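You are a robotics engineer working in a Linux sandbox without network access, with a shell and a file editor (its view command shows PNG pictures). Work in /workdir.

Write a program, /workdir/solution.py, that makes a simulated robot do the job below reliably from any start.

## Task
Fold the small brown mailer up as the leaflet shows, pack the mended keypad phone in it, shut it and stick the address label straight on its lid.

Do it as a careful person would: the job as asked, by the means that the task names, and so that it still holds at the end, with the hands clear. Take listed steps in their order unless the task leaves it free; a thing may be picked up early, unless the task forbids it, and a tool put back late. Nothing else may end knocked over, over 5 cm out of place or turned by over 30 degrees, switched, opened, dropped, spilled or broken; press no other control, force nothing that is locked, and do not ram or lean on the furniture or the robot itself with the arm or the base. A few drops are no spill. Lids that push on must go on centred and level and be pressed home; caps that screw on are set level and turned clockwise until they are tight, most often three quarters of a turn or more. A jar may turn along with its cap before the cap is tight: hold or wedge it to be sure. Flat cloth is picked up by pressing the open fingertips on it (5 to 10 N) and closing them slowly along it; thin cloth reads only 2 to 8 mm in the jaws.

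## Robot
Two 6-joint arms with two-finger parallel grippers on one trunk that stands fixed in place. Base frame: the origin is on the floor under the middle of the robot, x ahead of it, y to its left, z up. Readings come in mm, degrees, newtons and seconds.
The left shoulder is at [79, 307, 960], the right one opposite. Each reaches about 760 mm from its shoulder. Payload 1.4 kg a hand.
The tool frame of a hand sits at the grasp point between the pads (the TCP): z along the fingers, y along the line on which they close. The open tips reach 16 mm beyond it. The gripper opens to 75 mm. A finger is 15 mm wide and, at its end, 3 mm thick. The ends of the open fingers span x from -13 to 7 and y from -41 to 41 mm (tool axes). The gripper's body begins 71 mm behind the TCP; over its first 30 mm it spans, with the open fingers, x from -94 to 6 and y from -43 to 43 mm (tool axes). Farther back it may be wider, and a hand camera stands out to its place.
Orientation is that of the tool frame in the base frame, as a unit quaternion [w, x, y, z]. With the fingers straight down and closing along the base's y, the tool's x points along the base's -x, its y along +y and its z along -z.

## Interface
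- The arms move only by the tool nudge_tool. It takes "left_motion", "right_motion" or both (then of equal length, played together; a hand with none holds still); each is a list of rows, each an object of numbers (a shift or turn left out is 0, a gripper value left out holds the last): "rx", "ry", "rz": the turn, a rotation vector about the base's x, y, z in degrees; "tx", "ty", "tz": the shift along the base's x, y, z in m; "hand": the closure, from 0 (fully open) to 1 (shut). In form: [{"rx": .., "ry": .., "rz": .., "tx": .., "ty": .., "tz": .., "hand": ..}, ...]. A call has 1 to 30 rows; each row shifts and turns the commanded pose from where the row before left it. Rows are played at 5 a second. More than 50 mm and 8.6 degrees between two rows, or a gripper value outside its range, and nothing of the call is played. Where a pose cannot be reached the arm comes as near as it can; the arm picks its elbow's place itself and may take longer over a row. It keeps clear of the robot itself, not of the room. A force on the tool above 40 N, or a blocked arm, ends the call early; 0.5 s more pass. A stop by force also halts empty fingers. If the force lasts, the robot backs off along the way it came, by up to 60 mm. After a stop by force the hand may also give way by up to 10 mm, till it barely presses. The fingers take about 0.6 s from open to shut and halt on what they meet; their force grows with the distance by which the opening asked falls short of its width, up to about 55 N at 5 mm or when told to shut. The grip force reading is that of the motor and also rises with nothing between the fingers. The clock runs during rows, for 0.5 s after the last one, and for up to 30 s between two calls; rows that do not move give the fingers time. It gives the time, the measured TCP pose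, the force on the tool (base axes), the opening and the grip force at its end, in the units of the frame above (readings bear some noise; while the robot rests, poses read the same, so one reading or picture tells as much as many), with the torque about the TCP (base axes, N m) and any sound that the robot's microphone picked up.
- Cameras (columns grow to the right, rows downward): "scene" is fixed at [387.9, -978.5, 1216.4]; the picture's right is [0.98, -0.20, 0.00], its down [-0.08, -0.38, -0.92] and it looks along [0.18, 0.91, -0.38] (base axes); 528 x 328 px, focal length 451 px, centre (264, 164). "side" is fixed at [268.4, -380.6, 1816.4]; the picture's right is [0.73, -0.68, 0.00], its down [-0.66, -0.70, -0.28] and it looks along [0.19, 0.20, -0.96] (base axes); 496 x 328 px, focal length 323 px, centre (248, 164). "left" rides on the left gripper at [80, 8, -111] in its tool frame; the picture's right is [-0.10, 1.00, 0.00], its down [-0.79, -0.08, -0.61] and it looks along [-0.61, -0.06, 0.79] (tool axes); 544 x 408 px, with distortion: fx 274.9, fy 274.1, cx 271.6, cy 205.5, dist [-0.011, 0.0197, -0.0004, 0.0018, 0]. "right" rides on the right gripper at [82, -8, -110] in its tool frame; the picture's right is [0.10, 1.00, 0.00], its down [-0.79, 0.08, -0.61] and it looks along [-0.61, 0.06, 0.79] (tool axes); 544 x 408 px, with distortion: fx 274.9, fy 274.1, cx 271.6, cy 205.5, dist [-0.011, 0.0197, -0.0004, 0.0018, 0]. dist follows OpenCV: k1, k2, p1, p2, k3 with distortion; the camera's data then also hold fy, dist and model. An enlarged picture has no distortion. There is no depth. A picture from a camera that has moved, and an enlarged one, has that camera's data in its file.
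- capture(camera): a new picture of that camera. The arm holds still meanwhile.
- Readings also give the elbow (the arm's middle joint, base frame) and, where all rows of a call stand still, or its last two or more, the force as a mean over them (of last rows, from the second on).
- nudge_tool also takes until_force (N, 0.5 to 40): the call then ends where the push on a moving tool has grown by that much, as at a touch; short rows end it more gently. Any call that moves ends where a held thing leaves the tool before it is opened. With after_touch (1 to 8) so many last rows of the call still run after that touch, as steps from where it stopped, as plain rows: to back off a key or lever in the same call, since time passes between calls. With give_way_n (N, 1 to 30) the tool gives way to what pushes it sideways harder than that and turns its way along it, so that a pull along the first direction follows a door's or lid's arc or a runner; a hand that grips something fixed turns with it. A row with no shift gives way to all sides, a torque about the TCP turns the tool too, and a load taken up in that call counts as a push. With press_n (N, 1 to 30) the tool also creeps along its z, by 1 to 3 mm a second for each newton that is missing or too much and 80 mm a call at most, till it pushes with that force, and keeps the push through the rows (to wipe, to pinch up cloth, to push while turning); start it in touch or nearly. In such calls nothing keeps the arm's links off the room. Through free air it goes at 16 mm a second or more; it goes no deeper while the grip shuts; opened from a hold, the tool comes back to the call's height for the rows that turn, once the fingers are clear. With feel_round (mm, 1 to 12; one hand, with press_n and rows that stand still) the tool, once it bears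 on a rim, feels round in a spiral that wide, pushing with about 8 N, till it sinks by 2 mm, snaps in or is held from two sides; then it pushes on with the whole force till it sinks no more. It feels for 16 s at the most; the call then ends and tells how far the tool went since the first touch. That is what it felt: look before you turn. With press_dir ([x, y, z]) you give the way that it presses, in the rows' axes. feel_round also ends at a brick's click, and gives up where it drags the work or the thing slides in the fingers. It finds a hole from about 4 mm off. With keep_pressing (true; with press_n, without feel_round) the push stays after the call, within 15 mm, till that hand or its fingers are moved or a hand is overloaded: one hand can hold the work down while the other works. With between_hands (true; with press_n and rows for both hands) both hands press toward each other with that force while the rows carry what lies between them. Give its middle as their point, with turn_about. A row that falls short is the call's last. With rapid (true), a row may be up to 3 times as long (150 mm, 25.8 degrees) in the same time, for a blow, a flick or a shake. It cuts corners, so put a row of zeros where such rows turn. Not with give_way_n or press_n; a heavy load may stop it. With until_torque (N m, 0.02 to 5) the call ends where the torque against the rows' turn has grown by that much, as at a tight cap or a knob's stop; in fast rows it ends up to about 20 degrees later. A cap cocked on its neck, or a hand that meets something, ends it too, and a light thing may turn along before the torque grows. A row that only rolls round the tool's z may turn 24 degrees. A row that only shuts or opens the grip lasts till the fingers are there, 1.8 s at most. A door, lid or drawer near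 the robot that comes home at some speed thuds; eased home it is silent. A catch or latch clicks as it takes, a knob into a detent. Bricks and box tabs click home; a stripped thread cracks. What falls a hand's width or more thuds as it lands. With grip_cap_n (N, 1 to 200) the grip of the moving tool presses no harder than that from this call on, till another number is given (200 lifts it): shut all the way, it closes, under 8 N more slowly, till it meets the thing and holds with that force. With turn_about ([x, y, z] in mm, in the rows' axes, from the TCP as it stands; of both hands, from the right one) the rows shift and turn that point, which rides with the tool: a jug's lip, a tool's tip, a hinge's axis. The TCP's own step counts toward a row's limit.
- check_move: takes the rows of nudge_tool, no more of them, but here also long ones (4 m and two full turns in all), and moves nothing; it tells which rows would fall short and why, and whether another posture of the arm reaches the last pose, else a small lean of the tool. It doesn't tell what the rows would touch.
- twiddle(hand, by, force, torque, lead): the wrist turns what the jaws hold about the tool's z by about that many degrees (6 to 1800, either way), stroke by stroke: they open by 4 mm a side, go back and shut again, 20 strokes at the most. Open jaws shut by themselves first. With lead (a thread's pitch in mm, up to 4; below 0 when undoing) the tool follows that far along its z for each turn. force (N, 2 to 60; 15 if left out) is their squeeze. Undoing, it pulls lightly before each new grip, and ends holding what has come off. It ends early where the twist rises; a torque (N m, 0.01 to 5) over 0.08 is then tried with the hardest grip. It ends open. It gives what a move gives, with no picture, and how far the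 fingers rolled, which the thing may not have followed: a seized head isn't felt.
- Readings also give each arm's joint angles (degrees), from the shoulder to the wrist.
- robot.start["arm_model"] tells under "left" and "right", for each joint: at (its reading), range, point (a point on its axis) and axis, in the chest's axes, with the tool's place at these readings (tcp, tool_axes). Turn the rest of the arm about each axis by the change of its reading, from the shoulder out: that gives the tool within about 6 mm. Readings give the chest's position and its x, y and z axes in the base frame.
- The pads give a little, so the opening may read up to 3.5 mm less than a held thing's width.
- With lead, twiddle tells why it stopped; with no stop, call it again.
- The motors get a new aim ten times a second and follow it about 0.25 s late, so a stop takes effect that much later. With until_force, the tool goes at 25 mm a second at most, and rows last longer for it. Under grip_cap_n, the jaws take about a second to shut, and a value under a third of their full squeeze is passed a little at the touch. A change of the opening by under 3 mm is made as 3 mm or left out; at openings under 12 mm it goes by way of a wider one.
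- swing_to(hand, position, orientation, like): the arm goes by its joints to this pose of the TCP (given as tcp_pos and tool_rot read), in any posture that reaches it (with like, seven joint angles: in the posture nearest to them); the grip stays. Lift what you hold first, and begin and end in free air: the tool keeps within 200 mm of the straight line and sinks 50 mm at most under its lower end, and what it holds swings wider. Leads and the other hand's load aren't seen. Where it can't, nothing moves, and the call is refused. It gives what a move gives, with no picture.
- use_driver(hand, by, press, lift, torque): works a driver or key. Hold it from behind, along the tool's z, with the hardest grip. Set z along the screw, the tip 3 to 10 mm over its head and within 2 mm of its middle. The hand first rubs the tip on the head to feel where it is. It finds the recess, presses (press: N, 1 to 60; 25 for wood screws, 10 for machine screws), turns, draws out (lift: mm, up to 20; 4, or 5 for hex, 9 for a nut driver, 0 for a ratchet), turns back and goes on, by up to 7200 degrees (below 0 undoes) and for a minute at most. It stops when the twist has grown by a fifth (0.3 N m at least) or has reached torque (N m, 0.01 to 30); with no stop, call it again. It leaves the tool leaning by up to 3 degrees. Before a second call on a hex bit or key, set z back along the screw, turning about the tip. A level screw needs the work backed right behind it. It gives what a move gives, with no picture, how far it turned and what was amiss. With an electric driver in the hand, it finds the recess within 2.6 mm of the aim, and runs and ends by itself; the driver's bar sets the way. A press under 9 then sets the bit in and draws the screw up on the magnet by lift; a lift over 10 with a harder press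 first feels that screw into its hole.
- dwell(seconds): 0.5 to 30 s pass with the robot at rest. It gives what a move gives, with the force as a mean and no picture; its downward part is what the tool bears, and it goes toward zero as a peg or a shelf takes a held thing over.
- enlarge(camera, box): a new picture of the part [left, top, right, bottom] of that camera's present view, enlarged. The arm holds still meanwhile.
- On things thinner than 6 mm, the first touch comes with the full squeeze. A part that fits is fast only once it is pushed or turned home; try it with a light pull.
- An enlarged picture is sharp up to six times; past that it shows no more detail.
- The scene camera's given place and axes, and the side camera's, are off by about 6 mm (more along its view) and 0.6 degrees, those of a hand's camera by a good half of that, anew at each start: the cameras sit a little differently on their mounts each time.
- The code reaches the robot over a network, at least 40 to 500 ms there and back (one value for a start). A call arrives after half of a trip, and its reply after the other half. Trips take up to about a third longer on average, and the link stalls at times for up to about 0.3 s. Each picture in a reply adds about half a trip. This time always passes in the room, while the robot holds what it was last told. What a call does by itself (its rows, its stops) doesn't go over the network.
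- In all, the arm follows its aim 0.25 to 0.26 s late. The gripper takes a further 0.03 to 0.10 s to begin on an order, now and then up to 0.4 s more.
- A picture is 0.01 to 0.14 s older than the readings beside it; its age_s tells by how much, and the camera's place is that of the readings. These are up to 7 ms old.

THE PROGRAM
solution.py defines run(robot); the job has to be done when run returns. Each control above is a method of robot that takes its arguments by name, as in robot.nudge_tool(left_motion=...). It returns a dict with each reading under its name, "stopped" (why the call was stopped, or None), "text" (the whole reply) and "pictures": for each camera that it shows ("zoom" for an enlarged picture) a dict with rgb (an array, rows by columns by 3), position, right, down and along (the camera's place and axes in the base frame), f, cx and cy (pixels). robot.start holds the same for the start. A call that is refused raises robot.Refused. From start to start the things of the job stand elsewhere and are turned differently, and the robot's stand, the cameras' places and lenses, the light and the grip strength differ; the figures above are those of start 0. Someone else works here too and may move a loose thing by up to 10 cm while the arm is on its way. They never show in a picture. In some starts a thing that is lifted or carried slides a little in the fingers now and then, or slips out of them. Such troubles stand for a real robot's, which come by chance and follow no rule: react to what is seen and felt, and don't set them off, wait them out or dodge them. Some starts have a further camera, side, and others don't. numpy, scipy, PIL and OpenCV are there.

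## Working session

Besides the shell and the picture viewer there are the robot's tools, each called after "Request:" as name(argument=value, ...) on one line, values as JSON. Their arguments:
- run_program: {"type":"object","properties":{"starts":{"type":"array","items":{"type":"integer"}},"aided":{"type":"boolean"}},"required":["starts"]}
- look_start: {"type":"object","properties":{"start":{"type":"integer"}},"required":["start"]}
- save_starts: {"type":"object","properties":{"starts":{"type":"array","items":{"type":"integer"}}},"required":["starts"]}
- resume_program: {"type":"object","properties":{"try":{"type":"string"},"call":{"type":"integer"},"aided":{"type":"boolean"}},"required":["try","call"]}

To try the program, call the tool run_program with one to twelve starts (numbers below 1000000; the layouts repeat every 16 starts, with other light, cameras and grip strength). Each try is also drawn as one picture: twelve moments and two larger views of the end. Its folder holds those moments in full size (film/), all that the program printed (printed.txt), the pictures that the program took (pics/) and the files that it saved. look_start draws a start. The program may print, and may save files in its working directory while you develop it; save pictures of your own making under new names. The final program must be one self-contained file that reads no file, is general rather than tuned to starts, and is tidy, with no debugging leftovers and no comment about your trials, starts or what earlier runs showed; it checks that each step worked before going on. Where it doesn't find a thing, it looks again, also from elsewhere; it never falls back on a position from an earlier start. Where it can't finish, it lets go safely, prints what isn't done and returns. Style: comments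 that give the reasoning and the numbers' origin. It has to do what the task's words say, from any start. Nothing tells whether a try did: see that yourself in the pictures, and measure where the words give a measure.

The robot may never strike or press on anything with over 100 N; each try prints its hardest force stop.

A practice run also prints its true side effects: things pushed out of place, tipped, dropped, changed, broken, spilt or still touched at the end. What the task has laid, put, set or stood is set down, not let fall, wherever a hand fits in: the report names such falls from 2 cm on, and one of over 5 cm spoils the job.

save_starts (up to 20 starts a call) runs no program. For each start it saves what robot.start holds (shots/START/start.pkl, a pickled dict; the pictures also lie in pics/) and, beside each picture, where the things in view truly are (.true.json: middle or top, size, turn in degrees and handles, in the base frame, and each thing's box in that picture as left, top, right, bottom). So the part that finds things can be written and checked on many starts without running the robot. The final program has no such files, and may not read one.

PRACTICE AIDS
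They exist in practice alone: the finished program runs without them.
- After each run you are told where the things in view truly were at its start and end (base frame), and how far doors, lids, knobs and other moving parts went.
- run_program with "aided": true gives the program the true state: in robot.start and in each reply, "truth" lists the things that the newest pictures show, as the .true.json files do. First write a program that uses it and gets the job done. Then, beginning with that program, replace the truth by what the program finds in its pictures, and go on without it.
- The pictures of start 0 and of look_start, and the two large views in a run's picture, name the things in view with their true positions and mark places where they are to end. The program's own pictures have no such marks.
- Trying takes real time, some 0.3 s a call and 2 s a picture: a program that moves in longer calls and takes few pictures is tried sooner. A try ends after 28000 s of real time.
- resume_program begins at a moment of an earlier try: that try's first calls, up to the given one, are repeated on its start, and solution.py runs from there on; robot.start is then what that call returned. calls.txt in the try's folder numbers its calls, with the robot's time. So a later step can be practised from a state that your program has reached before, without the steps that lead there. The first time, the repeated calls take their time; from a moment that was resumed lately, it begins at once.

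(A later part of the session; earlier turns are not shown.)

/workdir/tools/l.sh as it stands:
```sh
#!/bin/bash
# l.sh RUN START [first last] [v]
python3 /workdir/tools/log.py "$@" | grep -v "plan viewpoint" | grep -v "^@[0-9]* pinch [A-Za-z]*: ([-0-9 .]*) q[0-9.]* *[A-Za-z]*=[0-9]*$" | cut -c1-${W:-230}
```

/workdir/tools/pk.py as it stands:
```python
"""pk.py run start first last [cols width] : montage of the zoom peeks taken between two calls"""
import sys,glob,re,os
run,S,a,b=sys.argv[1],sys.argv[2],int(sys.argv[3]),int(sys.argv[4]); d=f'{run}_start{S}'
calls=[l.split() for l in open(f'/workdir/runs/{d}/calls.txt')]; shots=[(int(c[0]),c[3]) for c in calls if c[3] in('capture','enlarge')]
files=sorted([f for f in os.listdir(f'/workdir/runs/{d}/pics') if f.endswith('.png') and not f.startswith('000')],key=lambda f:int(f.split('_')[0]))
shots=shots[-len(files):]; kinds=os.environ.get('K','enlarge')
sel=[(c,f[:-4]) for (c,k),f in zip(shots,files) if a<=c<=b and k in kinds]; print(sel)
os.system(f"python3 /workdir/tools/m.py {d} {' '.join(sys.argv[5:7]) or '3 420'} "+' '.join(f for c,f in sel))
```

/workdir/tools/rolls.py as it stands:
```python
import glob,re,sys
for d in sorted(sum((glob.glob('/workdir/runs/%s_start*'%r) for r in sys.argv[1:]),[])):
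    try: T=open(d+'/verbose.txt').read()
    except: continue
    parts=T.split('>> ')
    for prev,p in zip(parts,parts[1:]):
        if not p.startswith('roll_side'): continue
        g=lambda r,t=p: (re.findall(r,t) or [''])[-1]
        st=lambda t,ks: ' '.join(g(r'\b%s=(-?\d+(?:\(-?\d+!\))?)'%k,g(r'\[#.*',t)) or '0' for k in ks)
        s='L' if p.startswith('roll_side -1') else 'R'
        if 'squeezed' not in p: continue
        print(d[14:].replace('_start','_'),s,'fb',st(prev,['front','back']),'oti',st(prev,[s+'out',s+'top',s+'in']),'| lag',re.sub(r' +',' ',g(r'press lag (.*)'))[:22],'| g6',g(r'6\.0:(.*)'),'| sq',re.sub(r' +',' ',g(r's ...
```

Request:
run_program(starts=[32,34,37,41])

```text
start 32: the program ran to its end; ended at 1131 s after 593 calls; force stops 0; side effects: none; picture: runs/080_start32/film.png
truly, at the start (base frame, mm): small brown mailer middle [400.0, -111.0, 741.0], turned -90.0 degrees; mended keypad phone middle [604.0, 136.0, 748.0], turned -133.0 degrees; small brown mailer inside top [404.0, -111.0, 743.0], turned -90.0 degrees; address label middle [486.0, -431.0, 815.0], turned -94.0 degrees; small brown mailer right inner wall middle [400.0, -283.0, 741.0], turned to 0.0 degrees (shut 90.0, open 0.0); label feeder middle [524.0, -433.0, 777.0], turned -94.0 degrees; small brown mailer right front ear middle [323.0, -224.0, 741.0], turned to -0.0 degrees (shut 90.0, open 0.0); small brown mailer right wall top middle [400.0, -256.0, 741.0], turned to 0.0 degrees (shut 90.0, open 0.0); small brown mailer right outer wall middle [400.0, -228.0, 741.0], turned to 0.0 degrees (shut 90.0, open 0.0); small brown mailer left inner wall middle [400.0, 61.0, 741.0], turned to 0.0 degrees (shut 90.0, open 0.0);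 small brown mailer left wall top middle [400.0, 34.0, 741.0], turned to 0.0 degrees (shut 90.0, open 0.0)
truly, at the end (base frame, mm): small brown mailer middle [415.0, -9.0, 741.0], turned -104.0 degrees; mended keypad phone middle [312.0, 204.0, 748.0], turned 60.0 degrees; small brown mailer inside top [419.0, -9.0, 743.0], turned -104.0 degrees; address label middle [486.0, -431.0, 815.0], turned -94.0 degrees; small brown mailer right inner wall middle [374.0, -174.0, 749.0], turned to 17.3 degrees (shut 90.0, open 0.0); small brown mailer right lid wing middle [475.0, -126.0, 838.0], turned to 0.0 degrees (shut 90.0, open 0.0); small brown mailer right wall top middle [380.0, -149.0, 742.0], turned to 0.9 degrees (shut 90.0, open 0.0); label feeder middle [524.0, -433.0, 777.0], turned -94.0 degrees; small brown mailer right front ear middle [359.0, -93.0, 766.0], turned to 76.0 degrees (shut 90.0, open 0.0); small brown mailer right outer wall middle [387.0, -123.0, 742.0], turned to 0.1 degrees (shut 90.0, open 0.0); small brown mailer left inner wall middle [443.0, 102.0, 795.0], turned to 65.5 degrees (shut 90.0, open 0.0); small brown mailer left wall top middle [447.0, 118.0, 777.0], turned to 31.0 degrees (shut 90.0, open 0.0); small brown mailer right back ear middle [430.0, -109.0, 770.0], turned to 79.3 degrees (shut 90.0, open 0.0); small brown mailer left front ear middle [405.0, 88.0, 766.0], turned to 87.7 degrees (shut 90.0, open 0.0); small brown mailer left outer wall middle [442.0, 100.0, 757.0], turned to 41.3 degrees (shut 90.0, open 0.0); small brown mailer left back ear middle [475.0, 71.0, 770.0], turned to 86.4 degrees (shut 90.0, open 0.0)
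truly, parts that move: small brown mailer right inner wall turns from 90 (shut) to 0 (open) degrees: 0 at the start, 0 to 39.7 on the way, 17.3 at the end; small brown mailer right front ear turns from 90 (shut) to 0 (open) degrees: -0 at the start, -19.8 to 144 on the way, 76 at the end; small brown mailer right wall top turns from 90 (shut) to 0 (open) degrees: 0 at the start, -0.1 to 11.8 on the way, 0.9 at the end; small brown mailer right outer wall turns from 90 (shut) to 0 (open) degrees: 0 at the start, -0.1 to 2 on the way, 0.1 at the end; small brown mailer left inner wall turns from 90 (shut) to 0 (open) degrees: 0 at the start, 0 to 129.9 on the way, 65.5 at the end; small brown mailer left wall top turns from 90 (shut) to 0 (open) degrees: 0 at the start, -0.1 to 63.8 on the way, 31 at the end; small brown mailer front wall turns from 90 (shut) to 0 (open) degrees: 0 at the start, 0 to 143.2 on the way, 85 at the end; small brown mailer right back ear turns from 90 (shut) to 0 (open) degrees: 0 at the start, 0 to 145.8 on the way, 79.3 at the end
Not done: the mailer is not folded up, the phone is not packed, the lid is not shut, the label is not on the lid

start 34: the program ran to its end; ended at 1756 s after 759 calls; force stops 0; side effects: none; picture: runs/080_start34/film.png
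truly, at the start (base frame, mm): small brown mailer middle [384.0, 17.0, 741.0], turned 117.0 degrees; mended keypad phone middle [402.0, 243.0, 748.0], turned -157.0 degrees; small brown mailer inside top [380.0, 15.0, 743.0], turned 117.0 degrees; address label middle [354.0, -321.0, 815.0], turned -101.0 degrees; small brown mailer left lid wing middle [289.0, -141.0, 741.0], turned to 0.0 degrees (shut 90.0, open 0.0); small brown mailer left back ear middle [366.0, -118.0, 741.0], turned to 0.0 degrees (shut 90.0, open 0.0); small brown mailer lid middle [246.0, -52.0, 741.0], turned to -0.0 degrees (shut 90.0, open 0.0); small brown mailer back wall middle [314.0, -18.0, 741.0], turned to -0.0 degrees (shut 90.0, open 0.0); small brown mailer tuck flap middle [181.0, -85.0, 741.0], turned to -0.0 degrees (shut 90.0, open 0.0); small brown mailer left outer wall middle [437.0, -88.0, 741.0], turned to -0.0 degrees (shut 90.0, open 0.0); small brown mailer left wall top middle [449.0, -112.0, 741.0], turned to 0.0 degrees (shut 90.0, open 0.0); label feeder middle [391.0, -328.0, 777.0], turned -101.0 degrees; small brown mailer left inner wall middle [461.0, -136.0, 741.0], turned to 0.0 degrees (shut 90.0, open 0.0); small brown mailer right lid wing middle [200.0, 36.0, 741.0], turned to 0.0 degrees (shut 90.0, open 0.0); small brown mailer left front ear middle [503.0, -50.0, 741.0], turned to -0.0 degrees (shut 90.0, open 0.0); small brown mailer right back ear middle [264.0, 84.0, 741.0], turned to 0.0 degrees (shut 90.0, open 0.0)
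truly, at the end (base frame, mm): small brown mailer middle [411.0, 78.0, 741.0], turned -86.0 degrees; mended keypad phone middle [409.0, 69.0, 751.0], turned -86.0 degrees; small brown mailer inside top [415.0, 78.0, 743.0], turned -86.0 degrees; address label middle [411.0, 58.0, 789.0], turned -94.0 degrees; label feeder middle [391.0, -328.0, 777.0], turned -101.0 degrees; small brown mailer left wall top middle [404.0, 167.0, 790.0], turned to 76.2 degrees (shut 90.0, open 0.0); small brown mailer left front ear middle [373.0, 165.0, 764.0], turned to 89.5 degrees (shut 90.0, open 0.0); small brown mailer left outer wall middle [404.0, 171.0, 766.0], turned to 89.6 degrees (shut 90.0, open 0.0); small brown mailer left inner wall middle [404.0, 164.0, 768.0], turned to 102.7 degrees (shut 90.0, open 0.0); small brown mailer left lid wing middle [405.0, 160.0, 770.0], turned to 88.7 degrees (shut 90.0, open 0.0); small brown mailer left back ear middle [434.0, 170.0, 764.0], turned to 89.5 degrees (shut 90.0, open 0.0); small brown mailer right wall top middle [418.0, -12.0, 789.0], turned to 93.8 degrees (shut 90.0, open 0.0); small brown mailer right front ear middle [387.0, -15.0, 764.0], turned to 89.5 degrees (shut 90.0, open 0.0); small brown mailer right outer wall middle [418.0, -16.0, 766.0], turned to 89.4 degrees (shut 90.0, open 0.0); small brown mailer lid middle [412.0, 78.0, 787.0], turned to 91.4 degrees (shut 90.0, open 0.0); small brown mailer front wall middle [357.0, 73.0, 765.0], turned to 89.4 degrees (shut 90.0, open 0.0)
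truly, parts that move: small brown mailer left lid wing turns from 90 (shut) to 0 (open) degrees: 0 at the start, -2.8 to 146 on the way, 88.7 at the end; small brown mailer left back ear turns from 90 (shut) to 0 (open) degrees: 0 at the start, 0 to 147.7 on the way, 89.5 at the end; small brown mailer lid turns from 90 (shut) to 0 (open) degrees: -0 at the start, -14.9 to 91.5 on the way, 91.4 at the end; small brown mailer back wall turns from 90 (shut) to 0 (open) degrees: -0 at the start, -0 to 128.4 on the way, 91.2 at the end; small brown mailer tuck flap turns from 90 (shut) to 0 (open) degrees: -0 at the start, -4.1 to 129.4 on the way, 88.1 at the end; small brown mailer left outer wall turns from 90 (shut) to 0 (open) degrees: -0 at the start, -0.1 to 90.6 on the way, 89.6 at the end; small brown mailer left wall top turns from 90 (shut) to 0 (open) degrees: 0 at the start, -0.1 to 86.7 on the way, 76.2 at the end; small brown mailer left inner wall turns from 90 (shut) to 0 (open) degrees: 0 at the start, 0 to 109.6 on the way, 102.7 at the end
Done.

start 37: the program ran to its end; ended at 1299 s after 567 calls; force stops 0; side effects: none; picture: runs/080_start37/film.png
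truly, at the start (base frame, mm): small brown mailer middle [496.0, -34.0, 741.0], turned -54.0 degrees; mended keypad phone middle [360.0, 221.0, 748.0], turned 146.0 degrees; small brown mailer inside top [500.0, -32.0, 743.0], turned -54.0 degrees; address label middle [480.0, -381.0, 815.0], turned -72.0 degrees; label feeder middle [516.0, -370.0, 777.0], turned -72.0 degrees; small brown mailer left inner wall middle [395.0, 104.0, 741.0], turned to 0.0 degrees (shut 90.0, open 0.0); small brown mailer left wall top middle [411.0, 83.0, 741.0], turned to 0.0 degrees (shut 90.0, open 0.0); small brown mailer left back ear middle [491.0, 103.0, 741.0], turned to 0.0 degrees (shut 90.0, open 0.0)
truly, at the end (base frame, mm): small brown mailer middle [410.0, -4.0, 741.0], turned -85.0 degrees; mended keypad phone middle [404.0, -4.0, 751.0], turned 95.0 degrees; small brown mailer inside top [414.0, -4.0, 743.0], turned -85.0 degrees; address label middle [414.0, -24.0, 789.0], turned -89.0 degrees; label feeder middle [516.0, -370.0, 777.0], turned -72.0 degrees; small brown mailer left wall top middle [402.0, 85.0, 790.0], turned to 85.2 degrees (shut 90.0, open 0.0); small brown mailer right wall top middle [418.0, -94.0, 790.0], turned to 77.5 degrees (shut 90.0, open 0.0); small brown mailer left front ear middle [371.0, 83.0, 765.0], turned to 89.4 degrees (shut 90.0, open 0.0); small brown mailer right front ear middle [387.0, -97.0, 765.0], turned to 89.5 degrees (shut 90.0, open 0.0); small brown mailer left outer wall middle [402.0, 89.0, 766.0], turned to 89.4 degrees (shut 90.0, open 0.0); small brown mailer left inner wall middle [403.0, 82.0, 767.0], turned to 93.9 degrees (shut 90.0, open 0.0); small brown mailer left lid wing middle [403.0,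 78.0, 770.0], turned to 88.6 degrees (shut 90.0, open 0.0); small brown mailer right outer wall middle [418.0, -98.0, 766.0], turned to 89.6 degrees (shut 90.0, open 0.0); small brown mailer left back ear middle [432.0, 88.0, 764.0], turned to 89.5 degrees (shut 90.0, open 0.0); small brown mailer right inner wall middle [417.0, -91.0, 767.0], turned to 101.4 degrees (shut 90.0, open 0.0); small brown mailer right lid wing middle [417.0, -87.0, 770.0], turned to 88.7 degrees (shut 90.0, open 0.0)
truly, parts that move: small brown mailer left inner wall turns from 90 (shut) to 0 (open) degrees: 0 at the start, 0 to 101.6 on the way, 93.9 at the end; small brown mailer left wall top turns from 90 (shut) to 0 (open) degrees: 0 at the start, -0.1 to 92.6 on the way, 85.2 at the end; small brown mailer left back ear turns from 90 (shut) to 0 (open) degrees: 0 at the start, 0 to 142.3 on the way, 89.5 at the end; small brown mailer front wall turns from 90 (shut) to 0 (open) degrees: 0 at the start, -0.1 to 139.1 on the way, 89.2 at the end; small brown mailer left outer wall turns from 90 (shut) to 0 (open) degrees: 0 at the start, -0.1 to 91.1 on the way, 89.4 at the end; small brown mailer left front ear turns from 90 (shut) to 0 (open) degrees: -0 at the start, -9.5 to 156.1 on the way, 89.4 at the end; small brown mailer right front ear turns from 90 (shut) to 0 (open) degrees: -0 at the start, -9.5 to 144.1 on the way, 89.5 at the end; small brown mailer left lid wing turns from 90 (shut) to 0 (open) degrees: 0 at the start, -5.9 to 145.7 on the way, 88.6 at the end
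Done.

start 41: the program ran to its end; ended at 1685 s after 722 calls; force stops 1, the hardest at 57 N; side effects: none; picture: runs/080_start41/film.png
truly, at the start (base frame, mm): small brown mailer middle [444.0, 127.0, 741.0], turned -108.0 degrees; mended keypad phone middle [413.0, 360.0, 748.0], turned -151.0 degrees; small brown mailer inside top [447.0, 126.0, 743.0], turned -108.0 degrees; address label middle [382.0, -178.0, 815.0], turned -95.0 degrees; small brown mailer right front ear middle [335.0, 44.0, 741.0], turned to -0.0 degrees (shut 90.0, open 0.0); small brown mailer right inner wall middle [390.0, -36.0, 741.0], turned to 0.0 degrees (shut 90.0, open 0.0); small brown mailer right wall top middle [398.0, -10.0, 741.0], turned to 0.0 degrees (shut 90.0, open 0.0); small brown mailer right outer wall middle [407.0, 16.0, 741.0], turned to 0.0 degrees (shut 90.0, open 0.0); label feeder middle [420.0, -181.0, 777.0], turned -95.0 degrees; small brown mailer left front ear middle [406.0, 259.0, 741.0], turned to -0.0 degrees (shut 90.0, open 0.0); small brown mailer right back ear middle [481.0, -4.0, 741.0], turned to 0.0 degrees (shut 90.0, open 0.0); small brown mailer front wall middle [370.0, 152.0, 741.0], turned to 0.0 degrees (shut 90.0, open 0.0); small brown mailer left outer wall middle [480.0, 239.0, 741.0], turned to 0.0 degrees (shut 90.0, open 0.0); small brown mailer left wall top middle [489.0, 265.0, 741.0], turned to 0.0 degrees (shut 90.0, open 0.0); small brown mailer left inner wall middle [497.0, 290.0, 741.0], turned to 0.0 degrees (shut 90.0, open 0.0); small brown mailer right lid wing middle [560.0, -16.0, 741.0], turned to 0.0 degrees (shut 90.0, open 0.0)
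truly, at the end (base frame, mm): small brown mailer middle [423.0, 111.0, 741.0], turned -88.0 degrees; mended keypad phone middle [360.0, 400.0, 748.0], turned -180.0 degrees; small brown mailer inside top [427.0, 111.0, 743.0], turned -88.0 degrees; address label middle [382.0, -178.0, 815.0], turned -95.0 degrees; label feeder middle [420.0, -181.0, 777.0], turned -95.0 degrees; small brown mailer left wall top middle [419.0, 233.0, 783.0], turned to 44.7 degrees (shut 90.0, open 0.0); small brown mailer left inner wall middle [420.0, 209.0, 791.0], turned to 70.9 degrees (shut 90.0, open 0.0); small brown mailer left front ear middle [386.0, 201.0, 767.0], turned to 86.2 degrees (shut 90.0, open 0.0); small brown mailer left outer wall middle [419.0, 218.0, 761.0], turned to 52.4 degrees (shut 90.0, open 0.0); small brown mailer left lid wing middle [504.0, 213.0, 839.0], turned to -7.6 degrees (shut 90.0, open 0.0); small brown mailer left back ear middle [458.0, 204.0, 770.0], turned to 85.2 degrees (shut 90.0, open 0.0); small brown mailer right inner wall middle [430.0, -60.0, 749.0], turned to 15.0 degrees (shut 90.0, open 0.0); small brown mailer right wall top middle [429.0, -34.0, 742.0], turned to 0.3 degrees (shut 90.0, open 0.0); small brown mailer front wall middle [367.0, 108.0, 765.0], turned to 83.7 degrees (shut 90.0, open 0.0); small brown mailer tuck flap middle [526.0, 114.0, 908.0], turned to -0.1 degrees (shut 90.0, open 0.0); small brown mailer lid middle [505.0, 114.0, 838.0], turned to -1.1 degrees (shut 90.0, open 0.0)
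truly, parts that move: small brown mailer right front ear turns from 90 (shut) to 0 (open) degrees: -0 at the start, -13.1 to 148 on the way, 72.5 at the end; small brown mailer right inner wall turns from 90 (shut) to 0 (open) degrees: 0 at the start, -0.1 to 40.7 on the way, 15 at the end; small brown mailer right wall top turns from 90 (shut) to 0 (open) degrees: 0 at the start, -0.1 to 4.1 on the way, 0.3 at the end; small brown mailer right outer wall turns from 90 (shut) to 0 (open) degrees: 0 at the start, -0.5 to 2.2 on the way, 1 at the end; small brown mailer left front ear turns from 90 (shut) to 0 (open) degrees: -0 at the start, -13.1 to 150.5 on the way, 86.2 at the end; small brown mailer right back ear turns from 90 (shut) to 0 (open) degrees: 0 at the start, -0.1 to 137 on the way, 62.2 at the end; small brown mailer front wall turns from 90 (shut) to 0 (open) degrees: 0 at the start, 0 to 140.8 on the way, 83.7 at the end; small brown mailer left outer wall turns from 90 (shut) to 0 (open) degrees: 0 at the start, -0.1 to 91.5 on the way, 52.4 at the end
Not done: the mailer is not folded up, the phone is not packed, the lid is not shut, the label is not on the lid
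```

```bash
cd /workdir; python3 tools/rolls.py 074 075 076 077 078 079 | cut -c1-210; cat tools/m.py; grep -n "def dev_peek" -A16 dev/devtools.py
```

```text
074_5 L fb 0 0 oti 0 0 0 | lag [-0.6 3.7 7.3] -1.3142 | g6 F4,-5 e1,-3 w-1 | sq 8.2 [-87.9 5.5 16.8] | roll 18 17.5 CLICK
074_5 R fb 90 89 oti 42 0 21 | lag  | g6 F-3,-4 e1,-8 w-1 | 6.0:F-4,-5 e0,-6 w-1 | 6.0:F-4,-6 e1,-6 w-1 | sq 17.1 [85.2 4.4 23.7] | roll 18 15.4 CLICK
076_0 L fb 76 87 oti 40 0 23 | lag [-1.1 2.6 6.5] -0.7552 | g6 F4,-5 e-2,-9 w-0 | 6.0:F5,-6 e-1,-8 w-0 | 6.0:F5,-6 e-1,-8 w-0 | sq 8.6 [-86.7 -0.9 23.1] | roll 10 12.0 CLICK
076_11 L fb 79 82 oti 42 0 26 | lag [-2.5 2.1 6.6] -1.1467 | g6 F5,-5 e-1,-4 w-1 | sq 8.2 [-90.2 7.7 19.7] | roll 38 28.7 => 66 0 117 84 89
076_4 L fb 81 77 oti 42 0 19 | lag [-3.1 1.8 7.9] 1.31662 | g6 F4,-6 e-2,-7 w-0 | 6.0:F4,-6 e-2,-7 w-1 | 6.0:F4,-6 e-2,-7 w-1 | sq 8.6 [-88. 5.5 23.8] | roll 10 11.9 CLICK
076_4 R fb 88 89 oti 42 0 29 | lag  | g6 F-4,-5 e-1,-8 w-0 | 6.0:F-4,-6 e-1,-5 w-0 | 6.0:F-5,-6 e-0,-5 w-0 | sq 8.9 [90.5 5.2 21.4] | roll 18 16.2 CLICK
076_6 L fb 66 80 oti 40 0 28 | lag [-2.3 3.4 7.5] 0.70266 | g6 F2,-4 e1,-7 w1 | 6.0:F3,-5 e0,-7 w1 | 6.0:F4,-6 e1,-7 w1 | sq 8.1 [-87.5 0.3 21.9] | roll 18 15.9 CLICK
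076_6 R fb 88 89 oti 42 0 24 | lag  | g6 F-4,-4 e1,-8 w-1 | 6.0:F-4,-5 e1,-8 w-1 | 6.0:F-5,-6 e1,-8 w-1 | sq 8.6 [89.3 1.6 24.1] | roll 18 15.1 CLICK
077_17 L fb 76 71 oti 41 0 26 | lag [-0.9 -0.1 2.8] -1.721 | g6 F3,-5 e-1,-2 w-0 | sq 8.3 [-88.7 3.2 20.9] | roll 26 20.0 CLICK
077_17 R fb 88 89 oti 42 0 25 | lag  | g6 F-2,-4 e1,-10 w-2 | 6.0:F-3,-5 e1,-7 w-2 | 6.0:F-3,-6 e1,-2 w-2 | sq 9.4 [87.8 3.6 21.6] | roll 26 19.3 CLICK
077_21 L fb 76 71 oti 42 0 23 | lag [-2.3 3.1 9.2] 1.09943 | g6 F5,-6 e1,-4 w1 | sq 8.3 [-88.8 4.3 22.7] | roll 26 19.8 CLICK
077_21 R fb 88 89 oti 42 0 22 | lag  | g6 F-4,-5 e0,-11 w1 | 6.0:F-5,-6 e1,-10 w0 | 6.0:F-5,-6 e1,-8 w0 | sq 16.0 [85.6 4.4 21.4] | roll 14 14.1 CLICK
077_24 L fb 79 71 oti 42 0 24 | lag [-4.2 -1.6 7.9] -1.036 | g6 F3,-5 e-1,-6 w-1 | 6.0:F4,-6 e-1,-7 w-1 | 6.0:F4,-6 e-0,-6 w-1 | sq 8.1 [-89.1 5.6 21.4] | roll 26 20.0 CLICK
077_24 R fb 88 89 oti 42 0 20 | lag  | g6 F-4,-6 e-1,-7 w-1 | 6.0:F-4,-6 e-1,-7 w-1 | 6.0:F-4,-6 e-1,-7 w-1 | sq 18.1 [86.3 8.4 23.2] | roll 10 13.0 CLICK
077_27 L fb 75 71 oti 41 0 22 | lag [-4.4 -4.6 5.6] 0.6006 | g6 F3,-4 e-1,-10 w-0 | 6.0:F3,-5 e-1,-10 w-0 | 6.0:F4,-6 e-1,-4 w-0 | sq 8.8 [-88.7 2.7 22.8] | roll 10 12.0 CLICK
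077_27 R fb 88 89 oti 42 0 24 | lag  | g6 F-3,-4 e1,-10 w-0 | 6.0:F-4,-5 e2,-9 w-0 | 6.0:F-5,-6 e2,-9 w-0 | sq 14.9 [85.7 3.7 27. ] | roll 22 14.9 CLICK
077_31 L fb 81 71 oti 39 0 28 | lag [-3.5 0.4 7.1] -0.3059 | g6 F3,-5 e-0,-2 w1 | sq 8.1 [-89.3 1.1 21.5] | roll 14 14.4 CLICK
077_31 R fb 88 89 oti 42 0 21 | lag  | g6 F-3,-4 e-0,-8 w1 | 6.0:F-4,-5 e1,-9 w0 | 6.0:F-5,-6 e1,-9 w0 | sq 15.9 [85.7 4.4 29.2] | roll 26 22.6 => 60 58 39 88 92
077_31 R fb 89 92 oti 60 58 39 | lag  | g6 F-2,-2 e1,-1 w12 | sq 8.5 [ 91.7 -16.3 12.5] | roll 10 11.0 CLICK
078_26 L fb 81 65 oti 38 0 29 | lag [-2.1 0.5 6.8] 0.34198 | g6 F3,-5 e-1,-3 w-1 | sq 8.4 [-88.7 3.5 21.2] | roll 18 17.1 CLICK
078_26 R fb 87 89 oti 35 0 30(23!) | lag  | g6 F-4,-5 e0,-10 w0 | 6.0:F-5,-5 e0,-9 w-0 | 6.0:F-5,-5 e0,-9 w-0 | sq 14.8 [86.8 7.2 28.1] | roll 22 15.2 CLICK
078_28 L fb 76 64 oti 44 0 30(18!) | lag [-0.3 5.6 7.5] 0.52641 | g6 F3,-3 e3,-3 w4 | sq 16.6 [-84.4 0.1 24.3] | roll 26 19.0 => 93 38(62!) 104(81!) 81 90
078_28 L fb 81 90 oti 93 38(62!) 104(81!) | lag [0.6 0.7 5.8] -0.51356 | g6 F0,-3 e3,-2 w7 | sq 27.8 [-83.5 0.9 40.6] | roll 26 19.0 => 51 36 76(82!) 80 72
078_28 L fb 80 72 oti 51 36 76(82!) | lag [-0.5 4.3 4.9] -1.2949 | g6 F1,0 e4,3 w11 | sq 45.2 [-84.6 5. 21.5] | roll 26 28.3 => 51 10(18!) 76(66!) 80 71
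078_30 L fb 76 66 oti 42 0 27(21!) | lag [-2. 0.2 8.1] -0.71696 | g6 F4,-5 e3,-1 w-0 | sq 15.5 [-88.9 3.2 26.7] | roll 14 12.6 CLICK
078_30 R fb 87 87 oti 40 -5(1!) 27(20!) | lag  | g6 F-3,-4 e1,-10 w-1 | 6.0:F-4,-5 e1,-10 w-1 | 6.0:F-4,-6 e1,-8 w-1 | sq 18.2 [85. 6.5 21.8] | roll 10 13.0 CLICK
079_19 L fb 76 64 oti 43 -4(1!) 25 | lag [-2.5 -1. 6.3] 2.44646 | g6 F4,-5 e-3,-9 w-0 | 6.0:F4,-6 e-3,-9 w-0 | 6.0:F4,-6 e-3,-9 w-0 | sq 8.6 [-86.6 2.6 20.5] | roll 6 9.7 => 90 0 0 82 89
079_19 R fb 82 83 oti 43 0 22 | lag  | g6 F-3,-4 e-0,-6 w0 | 6.0:F-4,-5 e1,-6 w0 | 6.0:F-5,-6 e1,-6 w0 | sq 15.3 [86.1 3.3 26.4] | roll 6 16.6 => 53 28(49!) 68(47!) 83 82
079_19 R fb 83 82 oti 53 28(49!) 68(47!) | lag  | g6 F-1,-7 e17,-36 w-1 | 6.0:F-1,-7 e16,-36 w-2 | 6.0:F-1,-7 e16,-36 w-1 | sq 0.0 [63.3 3.4 2.3] | roll 26 0.0 => 54 34 73(59!) 83 83
079_19 R fb 82 82 oti 53 34(49!) 72(59!) | lag  | g6 F0,-7 e18,-37 w-1 | 6.0:F0,-7 e18,-38 w-1 | 6.0:F0,-7 e18,-38 w-1 | sq 0.0 [65.1 -7. 3. ] | roll 26 0.0 CLICK
079_19 R fb 86 88 oti 27 30 70(59!) | lag  | g6 F-5,-6 e3,-35 w1 | 6.0:F-4,-6 e4,-36 w1 | 6.0:F-4,-6 e4,-36 w1 | sq 0.0 [75. 38.1 49.6] | roll 26 0.0 => 50 34(49!) 75(59!) 87 88
079_23 L fb 80 64 oti 40 4 24 | lag [-2.1 6.8 8.3] -0.5565 | g6 F3,-5 e1,-1 w-0 | sq 8.3 [-89.4 6. 19.5] | roll 26 20.8 => 52 36 76 83 73
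079_23 L fb 83 73 oti 52 36 76 | lag [-2.3 -1.6 7.5] 0.4626 | g6 F-0,-8 e-18,-35 w-1 | 6.0:F-0,-8 e-18,-36 w-1 | 6.0:F0,-8 e-19,-36 w-1 | sq 0.0 [-51.4 11.2 8. ] | roll 26 0.0 => 12 32 72 82 73
079_23 L fb 81 73 oti 42(17!) 32(37!) 132(76!) | lag [-0.9 -0.1 6.4] -1.796 | g6 F-1,-1 e-2,-2 w-1 | sq 2.1 [-91.3 -8.6 16.7] | roll 26 11.4 => 14 16(29!) 75(60!) 84 73
079_23 L fb 83 73 oti 40(24!) 76(38!) 91(76!) | lag [-2. 2.1 6.6] -1.36108 | g6 F6,-3 e-3,-3 w10 | sq 45.1 [-74.7 6.1 22.2] | roll 26 45.0 => 35 35(15!) 46(63!) 83 74
079_28 L fb 79 63 oti 42 -4(1!) 24 | lag [-4. 0.2 8.8] 2.365948 | g6 F3,3 e-7,-3 w1 | 6.0:F2,3 e-6,-4 w1 | 6.0:F1,3 e-5,-4 w1 | sq 0.0 [-141.8 -41.6 3.8] | roll 26 0.0 => 50 -4(1!) 36 84 71
079_28 L fb 83 68 oti 48 -3(1!) 38(32!) | lag [-2.7 -2.1 7. ] 0.1235 | g6 F2,-5 e-2,-3 w-0 | sq 8.3 [-86.1 -0.2 8.1] | roll 22 21.6 CLICK
079_28 R fb 87 89 oti 36 -4(1!) 22 | lag  | g6 F-4,-5 e-0,-7 w0 | 6.0:F-5,-6 e0,-8 w0 | 6.0:F-5,-6 e0,-8 w0 | sq 16.6 [86.2 2.2 28.7] | roll 22 16.9 CLICK
079_29 L fb 76 65 oti 42 0 23 | lag [-2.5 -0.5 7.2] 0.0904 | g6 F4,-5 e-0,-5 w-0 | sq 8.4 [-89.3 3.5 23.6] | roll 6 9.6 => 52 33 73 82 72
079_29 L fb 82 72 oti 52 33 73 | lag [-4.3 -1.3 7.4] -0.782 | g6 F-1,-8 e-17,-37 w-2 | 6.0:F-1,-8 e-18,-37 w-2 | 6.0:F-1,-8 e-18,-37 w-2 | sq 0.0 [-61.6 53.4 39.5] | roll 26 0.0 => 41 30 69 83 72
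079_29 L fb 80 70 oti 40 30 70 | lag [-1.4 0.8 5.8] -1.4809 | g6 F1,-7 e-15,-36 w-1 | 6.0:F1,-7 e-16,-37 w-1 | 6.0:F1,-7 e-16,-37 w-1 | sq 0.0 [-65.8 1.3 3.6] | roll 26 0.0 => 22 7(25!) 75(58!) 83 71
079_29 L fb 78 71 oti 26 6(33!) 98(73!) | lag [-2.7 3. 7.5] 3.988046 | g6 F3,-7 e-5,-35 w-1 | 6.0:F3,-7 e-6,-36 w-1 | 6.0:F3,-7 e-6,-36 w-1 | sq 0.0 [-102.1 -9.8 11.6] | roll 26 0.0 => 14 8(25!) 75(58!) 84 72
"""m.py run_dir cols width names…: montage into view/a.png"""
import sys,cv2,numpy as np,glob
d,cols,w=sys.argv[1],int(sys.argv[2]),int(sys.argv[3]); ims=[]
for n in sys.argv[4:]:
    f=glob.glob(f'/workdir/runs/{d}/pics/{n}*.png')[0]; i=cv2.imread(f); i=cv2.resize(i,(w,int(w*i.shape[0]/i.shape[1])),interpolation=cv2.INTER_AREA); cv2.putText(i,n,(3,14),0,.5,(0,0,255),1); ims.append(i)
h=max(i.shape[0] for i in ims); W=np.zeros((h*((len(ims)+cols-1)//cols),w*cols,3),np.uint8)
for k,i in enumerate(ims): W[k//cols*h:k//cols*h+i.shape[0],k%cols*w:k%cols*w+w]=i
cv2.imwrite('/workdir/view/a.png',W)
79:def dev_peek(job,tag):
80-    if not D.peek or D.dry: return
81-    fixed_cams(job); job.rig.call('enlarge',camera='scene',box=zoom_box(job,'scene',130)); m,A=true_state(1)
82-    dev_log('   ~',tag,'#%d'%D.calls,m,state_text(A))
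83-def dev_look(job,views,r):
84-    M=r.M; e=np.array([M[0,3],M[1,3],np.degrees(np.arctan2(M[1,0],M[0,0]))]); m,A,zoom,err=None,{},{},''
85-    if not D.dry:
86-        fixed_cams(job); keep=job.M; job.M=M; zoom=dict(job.rig.call('enlarge',camera='scene',box=zoom_box(job,'scene',190,50))['pictures']['zoom']); job.M=keep
87-        m,A=true_state(3); T=M
88-        if m is not None:
89-            T=job.G@_level(*m); d=np.linalg.inv(T)@M; d=np.array([d[0,3],d[1,3],np.degrees(np.arctan2(d[1,0],d[0,0]))])
90-            if np.abs(d).max()>3: err='MERR %s'%d.round()
91-        dev_dump('look',views,(job.M.copy(),dict(job.angles)),(T,{**r.angles,**{k:v for k,v in A.items() if k in r.angles}},list(A)),zoom,getattr(job,'G',None))
92-    hid=[s+n for s in 'LR' for n in('out','top','in','fear','bear') if r.angles[s+'out']>82 and r.angles[s+'top']+r.angles[s+'in']>165]
93-    off=lambda k: k in A and abs(r.angles[k]-A[k])>(4.5 if k not in hid else 20)
94-    dev_log('[%s]'%clock(),e.round(),'q%.2f'%r.share,err,' '.join('%s=%d%s'%(k,round(v),'(%d!)'%round(A[k]) if off(k) else '') for k,v in sorted(r.angles.items()) if off(k) or abs(v)>3.5 and (k not in hid or k[1:]=='out')))
95-def dev_run(Job,robot,ck=None,first=None):
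```

View /workdir/runs/080_start41/film.png

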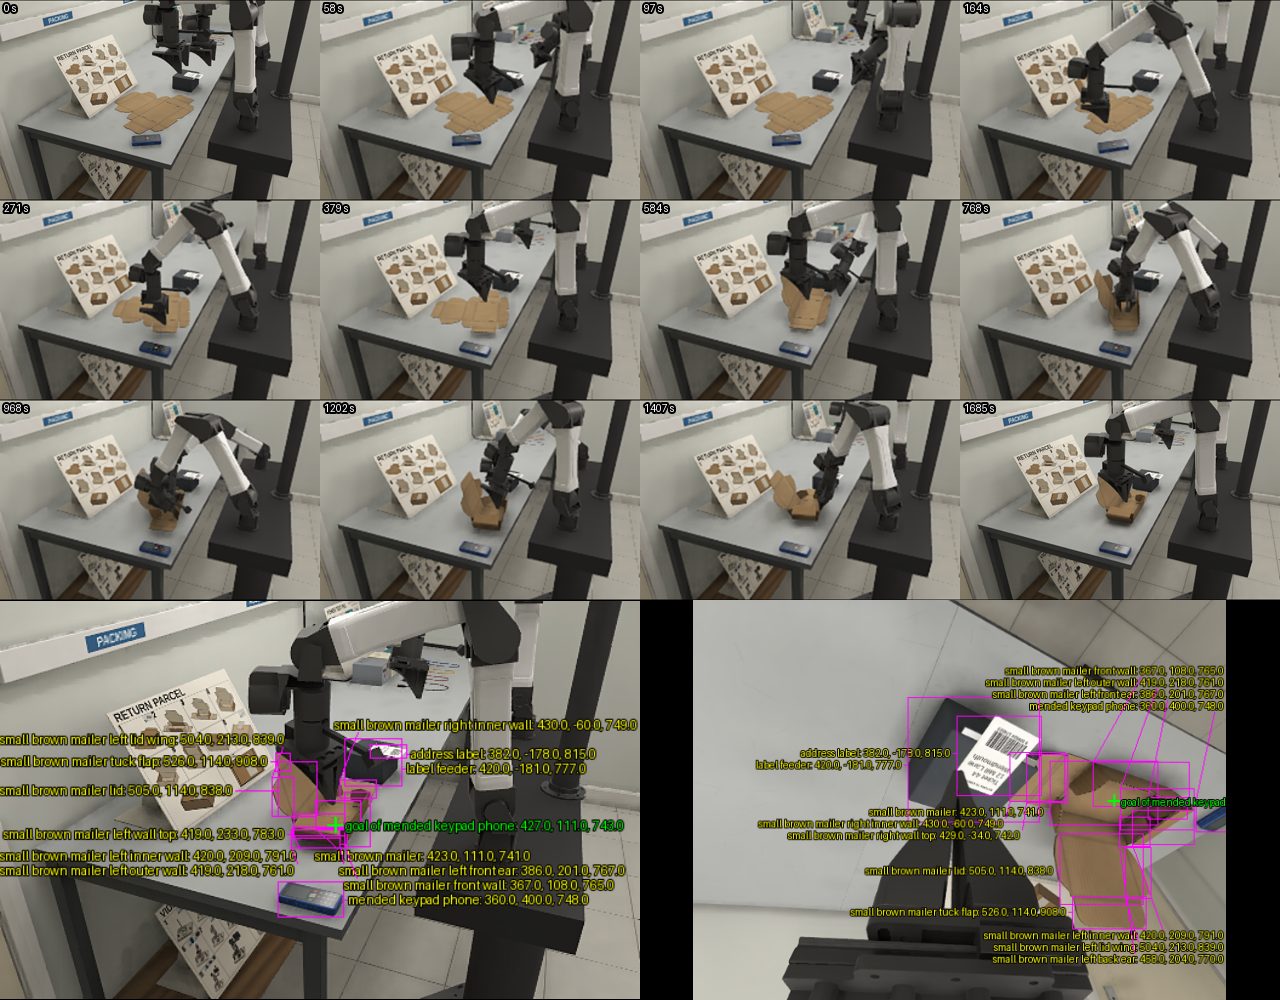

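```bash
cd /workdir; W=260 tools/l.sh 079 29 2>&1 | grep -n "roll_side" | head; grep -n "roll_side" -A14 runs/079_start29/verbose.txt | cut -c1-420 | sed -n 1,48p
```

```text
24:@409 roll_side -1: !left the tool; (406 45 -84.) Lin=73 Lout=52 Ltop=33 back=72 front=82
25:@447 roll_side -1: (441 54 -105.) Lin=69 Lout=41 Ltop=30 Rbear=79 Rfear=71 <Lfear=87(82!)>
26:@506 roll_side -1: plan right reach -13; station [440.9 54.1 -105.2] inf -> (0.0, ([410, 40, -85])) 1; way 39; (416 39 -85.) Lbear=90 <Lfear=86(82!)>
27:@517 roll_side -1: !left forearm leant; !meet the other arm; (417 40 -87.) Lbear=85 Lfear=3 Lin=75 Lout=22 Ltop=7 Rbear=72 <Lfear=3(71!)> <Lin=75(58!)> <Ltop=7(25!)>
32:@654 roll_side -1: (400 21 -96.) Lbear=61 Lfear=3 Lin=-11 Lout=16 Ltop=36 Rbear=88 Rfear=101 Rwing=44 back=67 front=84 <q0.69> <MERR [11.  1.  0.]> <Lbear=61(86!)> <Lfear=3(87!)> <Lin=-11(58!)> <Ltop=36(25!)> <Rbear=88(73!)> <Rfear=101(86!)> <Rwing=44(-1!)> (4
336:>> roll_side -1 @409
337-  plan __init__ left [10 -1 28] tuck 10 lid 10 Lin 10
338-  plan __init__ right [ 47   1 -87] Rwing 8 Rin 8 Rfear 8
339-  plan carry_phone left [5 6 0] front 10 trunk 14 Lfear 18
340-  plan __init__ left [10 -1 28] tuck 10 lid 10 Lin 10
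341-  plan __init__ right [ 47   1 -87] Rwing 8 Rin 8 Rfear 8
342-  press lag [-2.5 -0.5  7.2] 0.09043223616717455
343-   ~ pressed #414 [411.  42. -84.] Lin=19 Lout=41 Rbear=86 Rfear=84 Rin=19 back=92 front=83
344-   ~ held #415 [411.  42. -84.] Lin=19 Lout=41 Rbear=86 Rfear=84 Rin=19 back=92 front=83
345-  note#425 stopped in row 2 (left hand): the held thing left the tool; the commanded pose is now the measured one
346-  guide 1.0:F0,0 e-1,1 w0 | 1.5:F-0,0 e0,1 w0 | 2.0:F-0,1 e2,1 w0 | 3.0:F0,0 e7,-2 w-2 | 3.5:F2,-0 e-2,-6 w0 | 4.0:F2,-1 e-4,-9 w-1 | 4.0:F2,-2 e-4,-9 w-0 | 5.0:F2,-3 e-1,-7 w-0 | 5.5:F3,-4 e0,-5 w-1 | 6.0:F4,-5 e-0,-5 w-0
347-   ~ guided #428 [411.  42. -84.] Lbear=90 Lfear=90 Lin=92 Lout=90 Ltop=36 Lwing=-4 Rbear=87 Rfear=85 back=92
348-  note#429 stopped in row 9 (left hand): the held thing left the tool; the commanded pose is now the measured one
349-   ~ upright #431 [410.  41. -83.] Lbear=90 Lfear=90 Lin=126 Lout=90 Ltop=40 Rbear=89 Rfear=84 back=92
350-  squeezed 8.4 [-89.3   3.5  23.6]
--
359:>> roll_side -1 @447
360-  plan __init__ left [14  2 28] Lwing 10 tuck 10 lid 10
361-  plan __init__ right [ 47   1 -86] Rwing 8 Rfear 8 Rin 8
362-  plan carry_phone left [7 2 0] front 10 trunk 14 Lfear 18
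363-  plan __init__ left [14  2 28] Lwing 10 tuck 10 lid 10
364-  plan __init__ right [ 47   1 -86] Rwing 8 Rfear 8 Rin 8
365-  press lag [-3.7 -2.8  7.1] 0.7178014163527457
366-   ~ pressed #452 [408.  41. -85.] Lin=73 Lout=52 Ltop=32 Rbear=90 Rfear=85 back=90 front=85
367-  press lag [-4.3 -1.3  7.4] -0.7821985836472543
368-   ~ pressed #456 [408.  41. -85.] Lin=73 Lout=52 Ltop=32 Rbear=92 Rfear=86 back=93 front=81
369-   ~ held #457 [408.  41. -85.] Lin=73 Lout=52 Ltop=32 Rbear=92 Rfear=86 back=93 front=81
370-  guide 1.0:F0,0 e-0,-1 w1 | 1.5:F1,-0 e-1,0 w0 | 2.0:F0,0 e-2,-3 w-0 | 3.0:F0,-0 e-10,-19 w-1 | 3.0:F0,-2 e-10,-18 w-1 | 3.0:F0,-3 e-10,-18 w-1 | 3.5:F0,-4 e-13,-20 w-1 | 3.5:F-0,-6 e-13,-21 w-1 | 3.5:F-1,-7 e-13,-21 w-1 | 4.0:F-1,-8 e-13,-23 w-1 | 4.0:F-1,-8 e-14,-23 w-1 | 4.0:F-1,-8 e-14,-23 w-1 | 5.0:F-1,-8 e-18,-34 w-1 | 5.0:F-1,-8 e-18,-35 w-1 | 5.0:F-1,-8 e-18,-35 w-1 | 5.5:F-1,-8 e-17,-36 w-2 | 5.5:F-1,-8
371-   ~ guided #480 [408.  41. -85.] Lbear=89 Lfear=125 Lin=75 Lout=81 Ltop=44 Rbear=92 Rfear=84 back=92 front=92
372-   ~ upright #482 [424.  43. -94.] Lbear=89 Lfear=88 Lin=87 Lout=70 Ltop=36 Rbear=90 Rfear=84 Rout=3 front=89
373-  squeezed 0.0 [-61.6  53.4  39.5]
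--
388:>> roll_side -1 @506
389-  plan __init__ left [11 -2 28] Lwing 9 tuck 9 lid 10
390-  plan __init__ right [ 36   0 -75] reach -13 Rfear 8 Rwing 9
391-  plan __init__ left [11 -2 28] Lwing 9 tuck 9 lid 10
392-  plan __init__ right [ 43   0 -89] Rwing 8 reach 8 feeder 9
393-  station [ 440.9   54.1 -105.2] inf -> (0.0, array([410,  40, -85])) 1
394-  plan carry_phone left [8 1 0] front 10 trunk 14 Lfear 19
395-  way 39
396-  plan shove left [12] front 16 Lbear 22 Lfear 33
397-  plan shove right [12] front 16 Rfear 19 Lin 36
398-  plan viewpoint left [ 27  55 335] Lfear 29 front 30 trunk 46
399-  plan viewpoint right [ 27  55 335] Rfear 22 front 23 other arm 30
400-[#516 t1151 wall1368 cpu197] [416.  39. -85.] q0.98  Lbear=90 Lfear=86(82!) Lin=70 Lout=40 Ltop=30 Rbear=78 Rfear=72 Rin=20 back=70 front=80
401-  phone seen [ 0.9 -1.8 -0.2]
402:>> roll_side -1 @517
403-  plan __init__ left [12  0 28] Lwing 9 tuck 10 lid 10
```

```bash
cd /workdir; python3 tools/pk.py 079 29 409 486 4 380
```

```text
[(414, '468_zoom'), (415, '469_zoom'), (428, '483_zoom'), (431, '486_zoom'), (435, '490_zoom'), (446, '501_zoom'), (452, '508_zoom'), (456, '512_zoom'), (457, '513_zoom'), (480, '536_zoom'), (482, '539_zoom')]
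```

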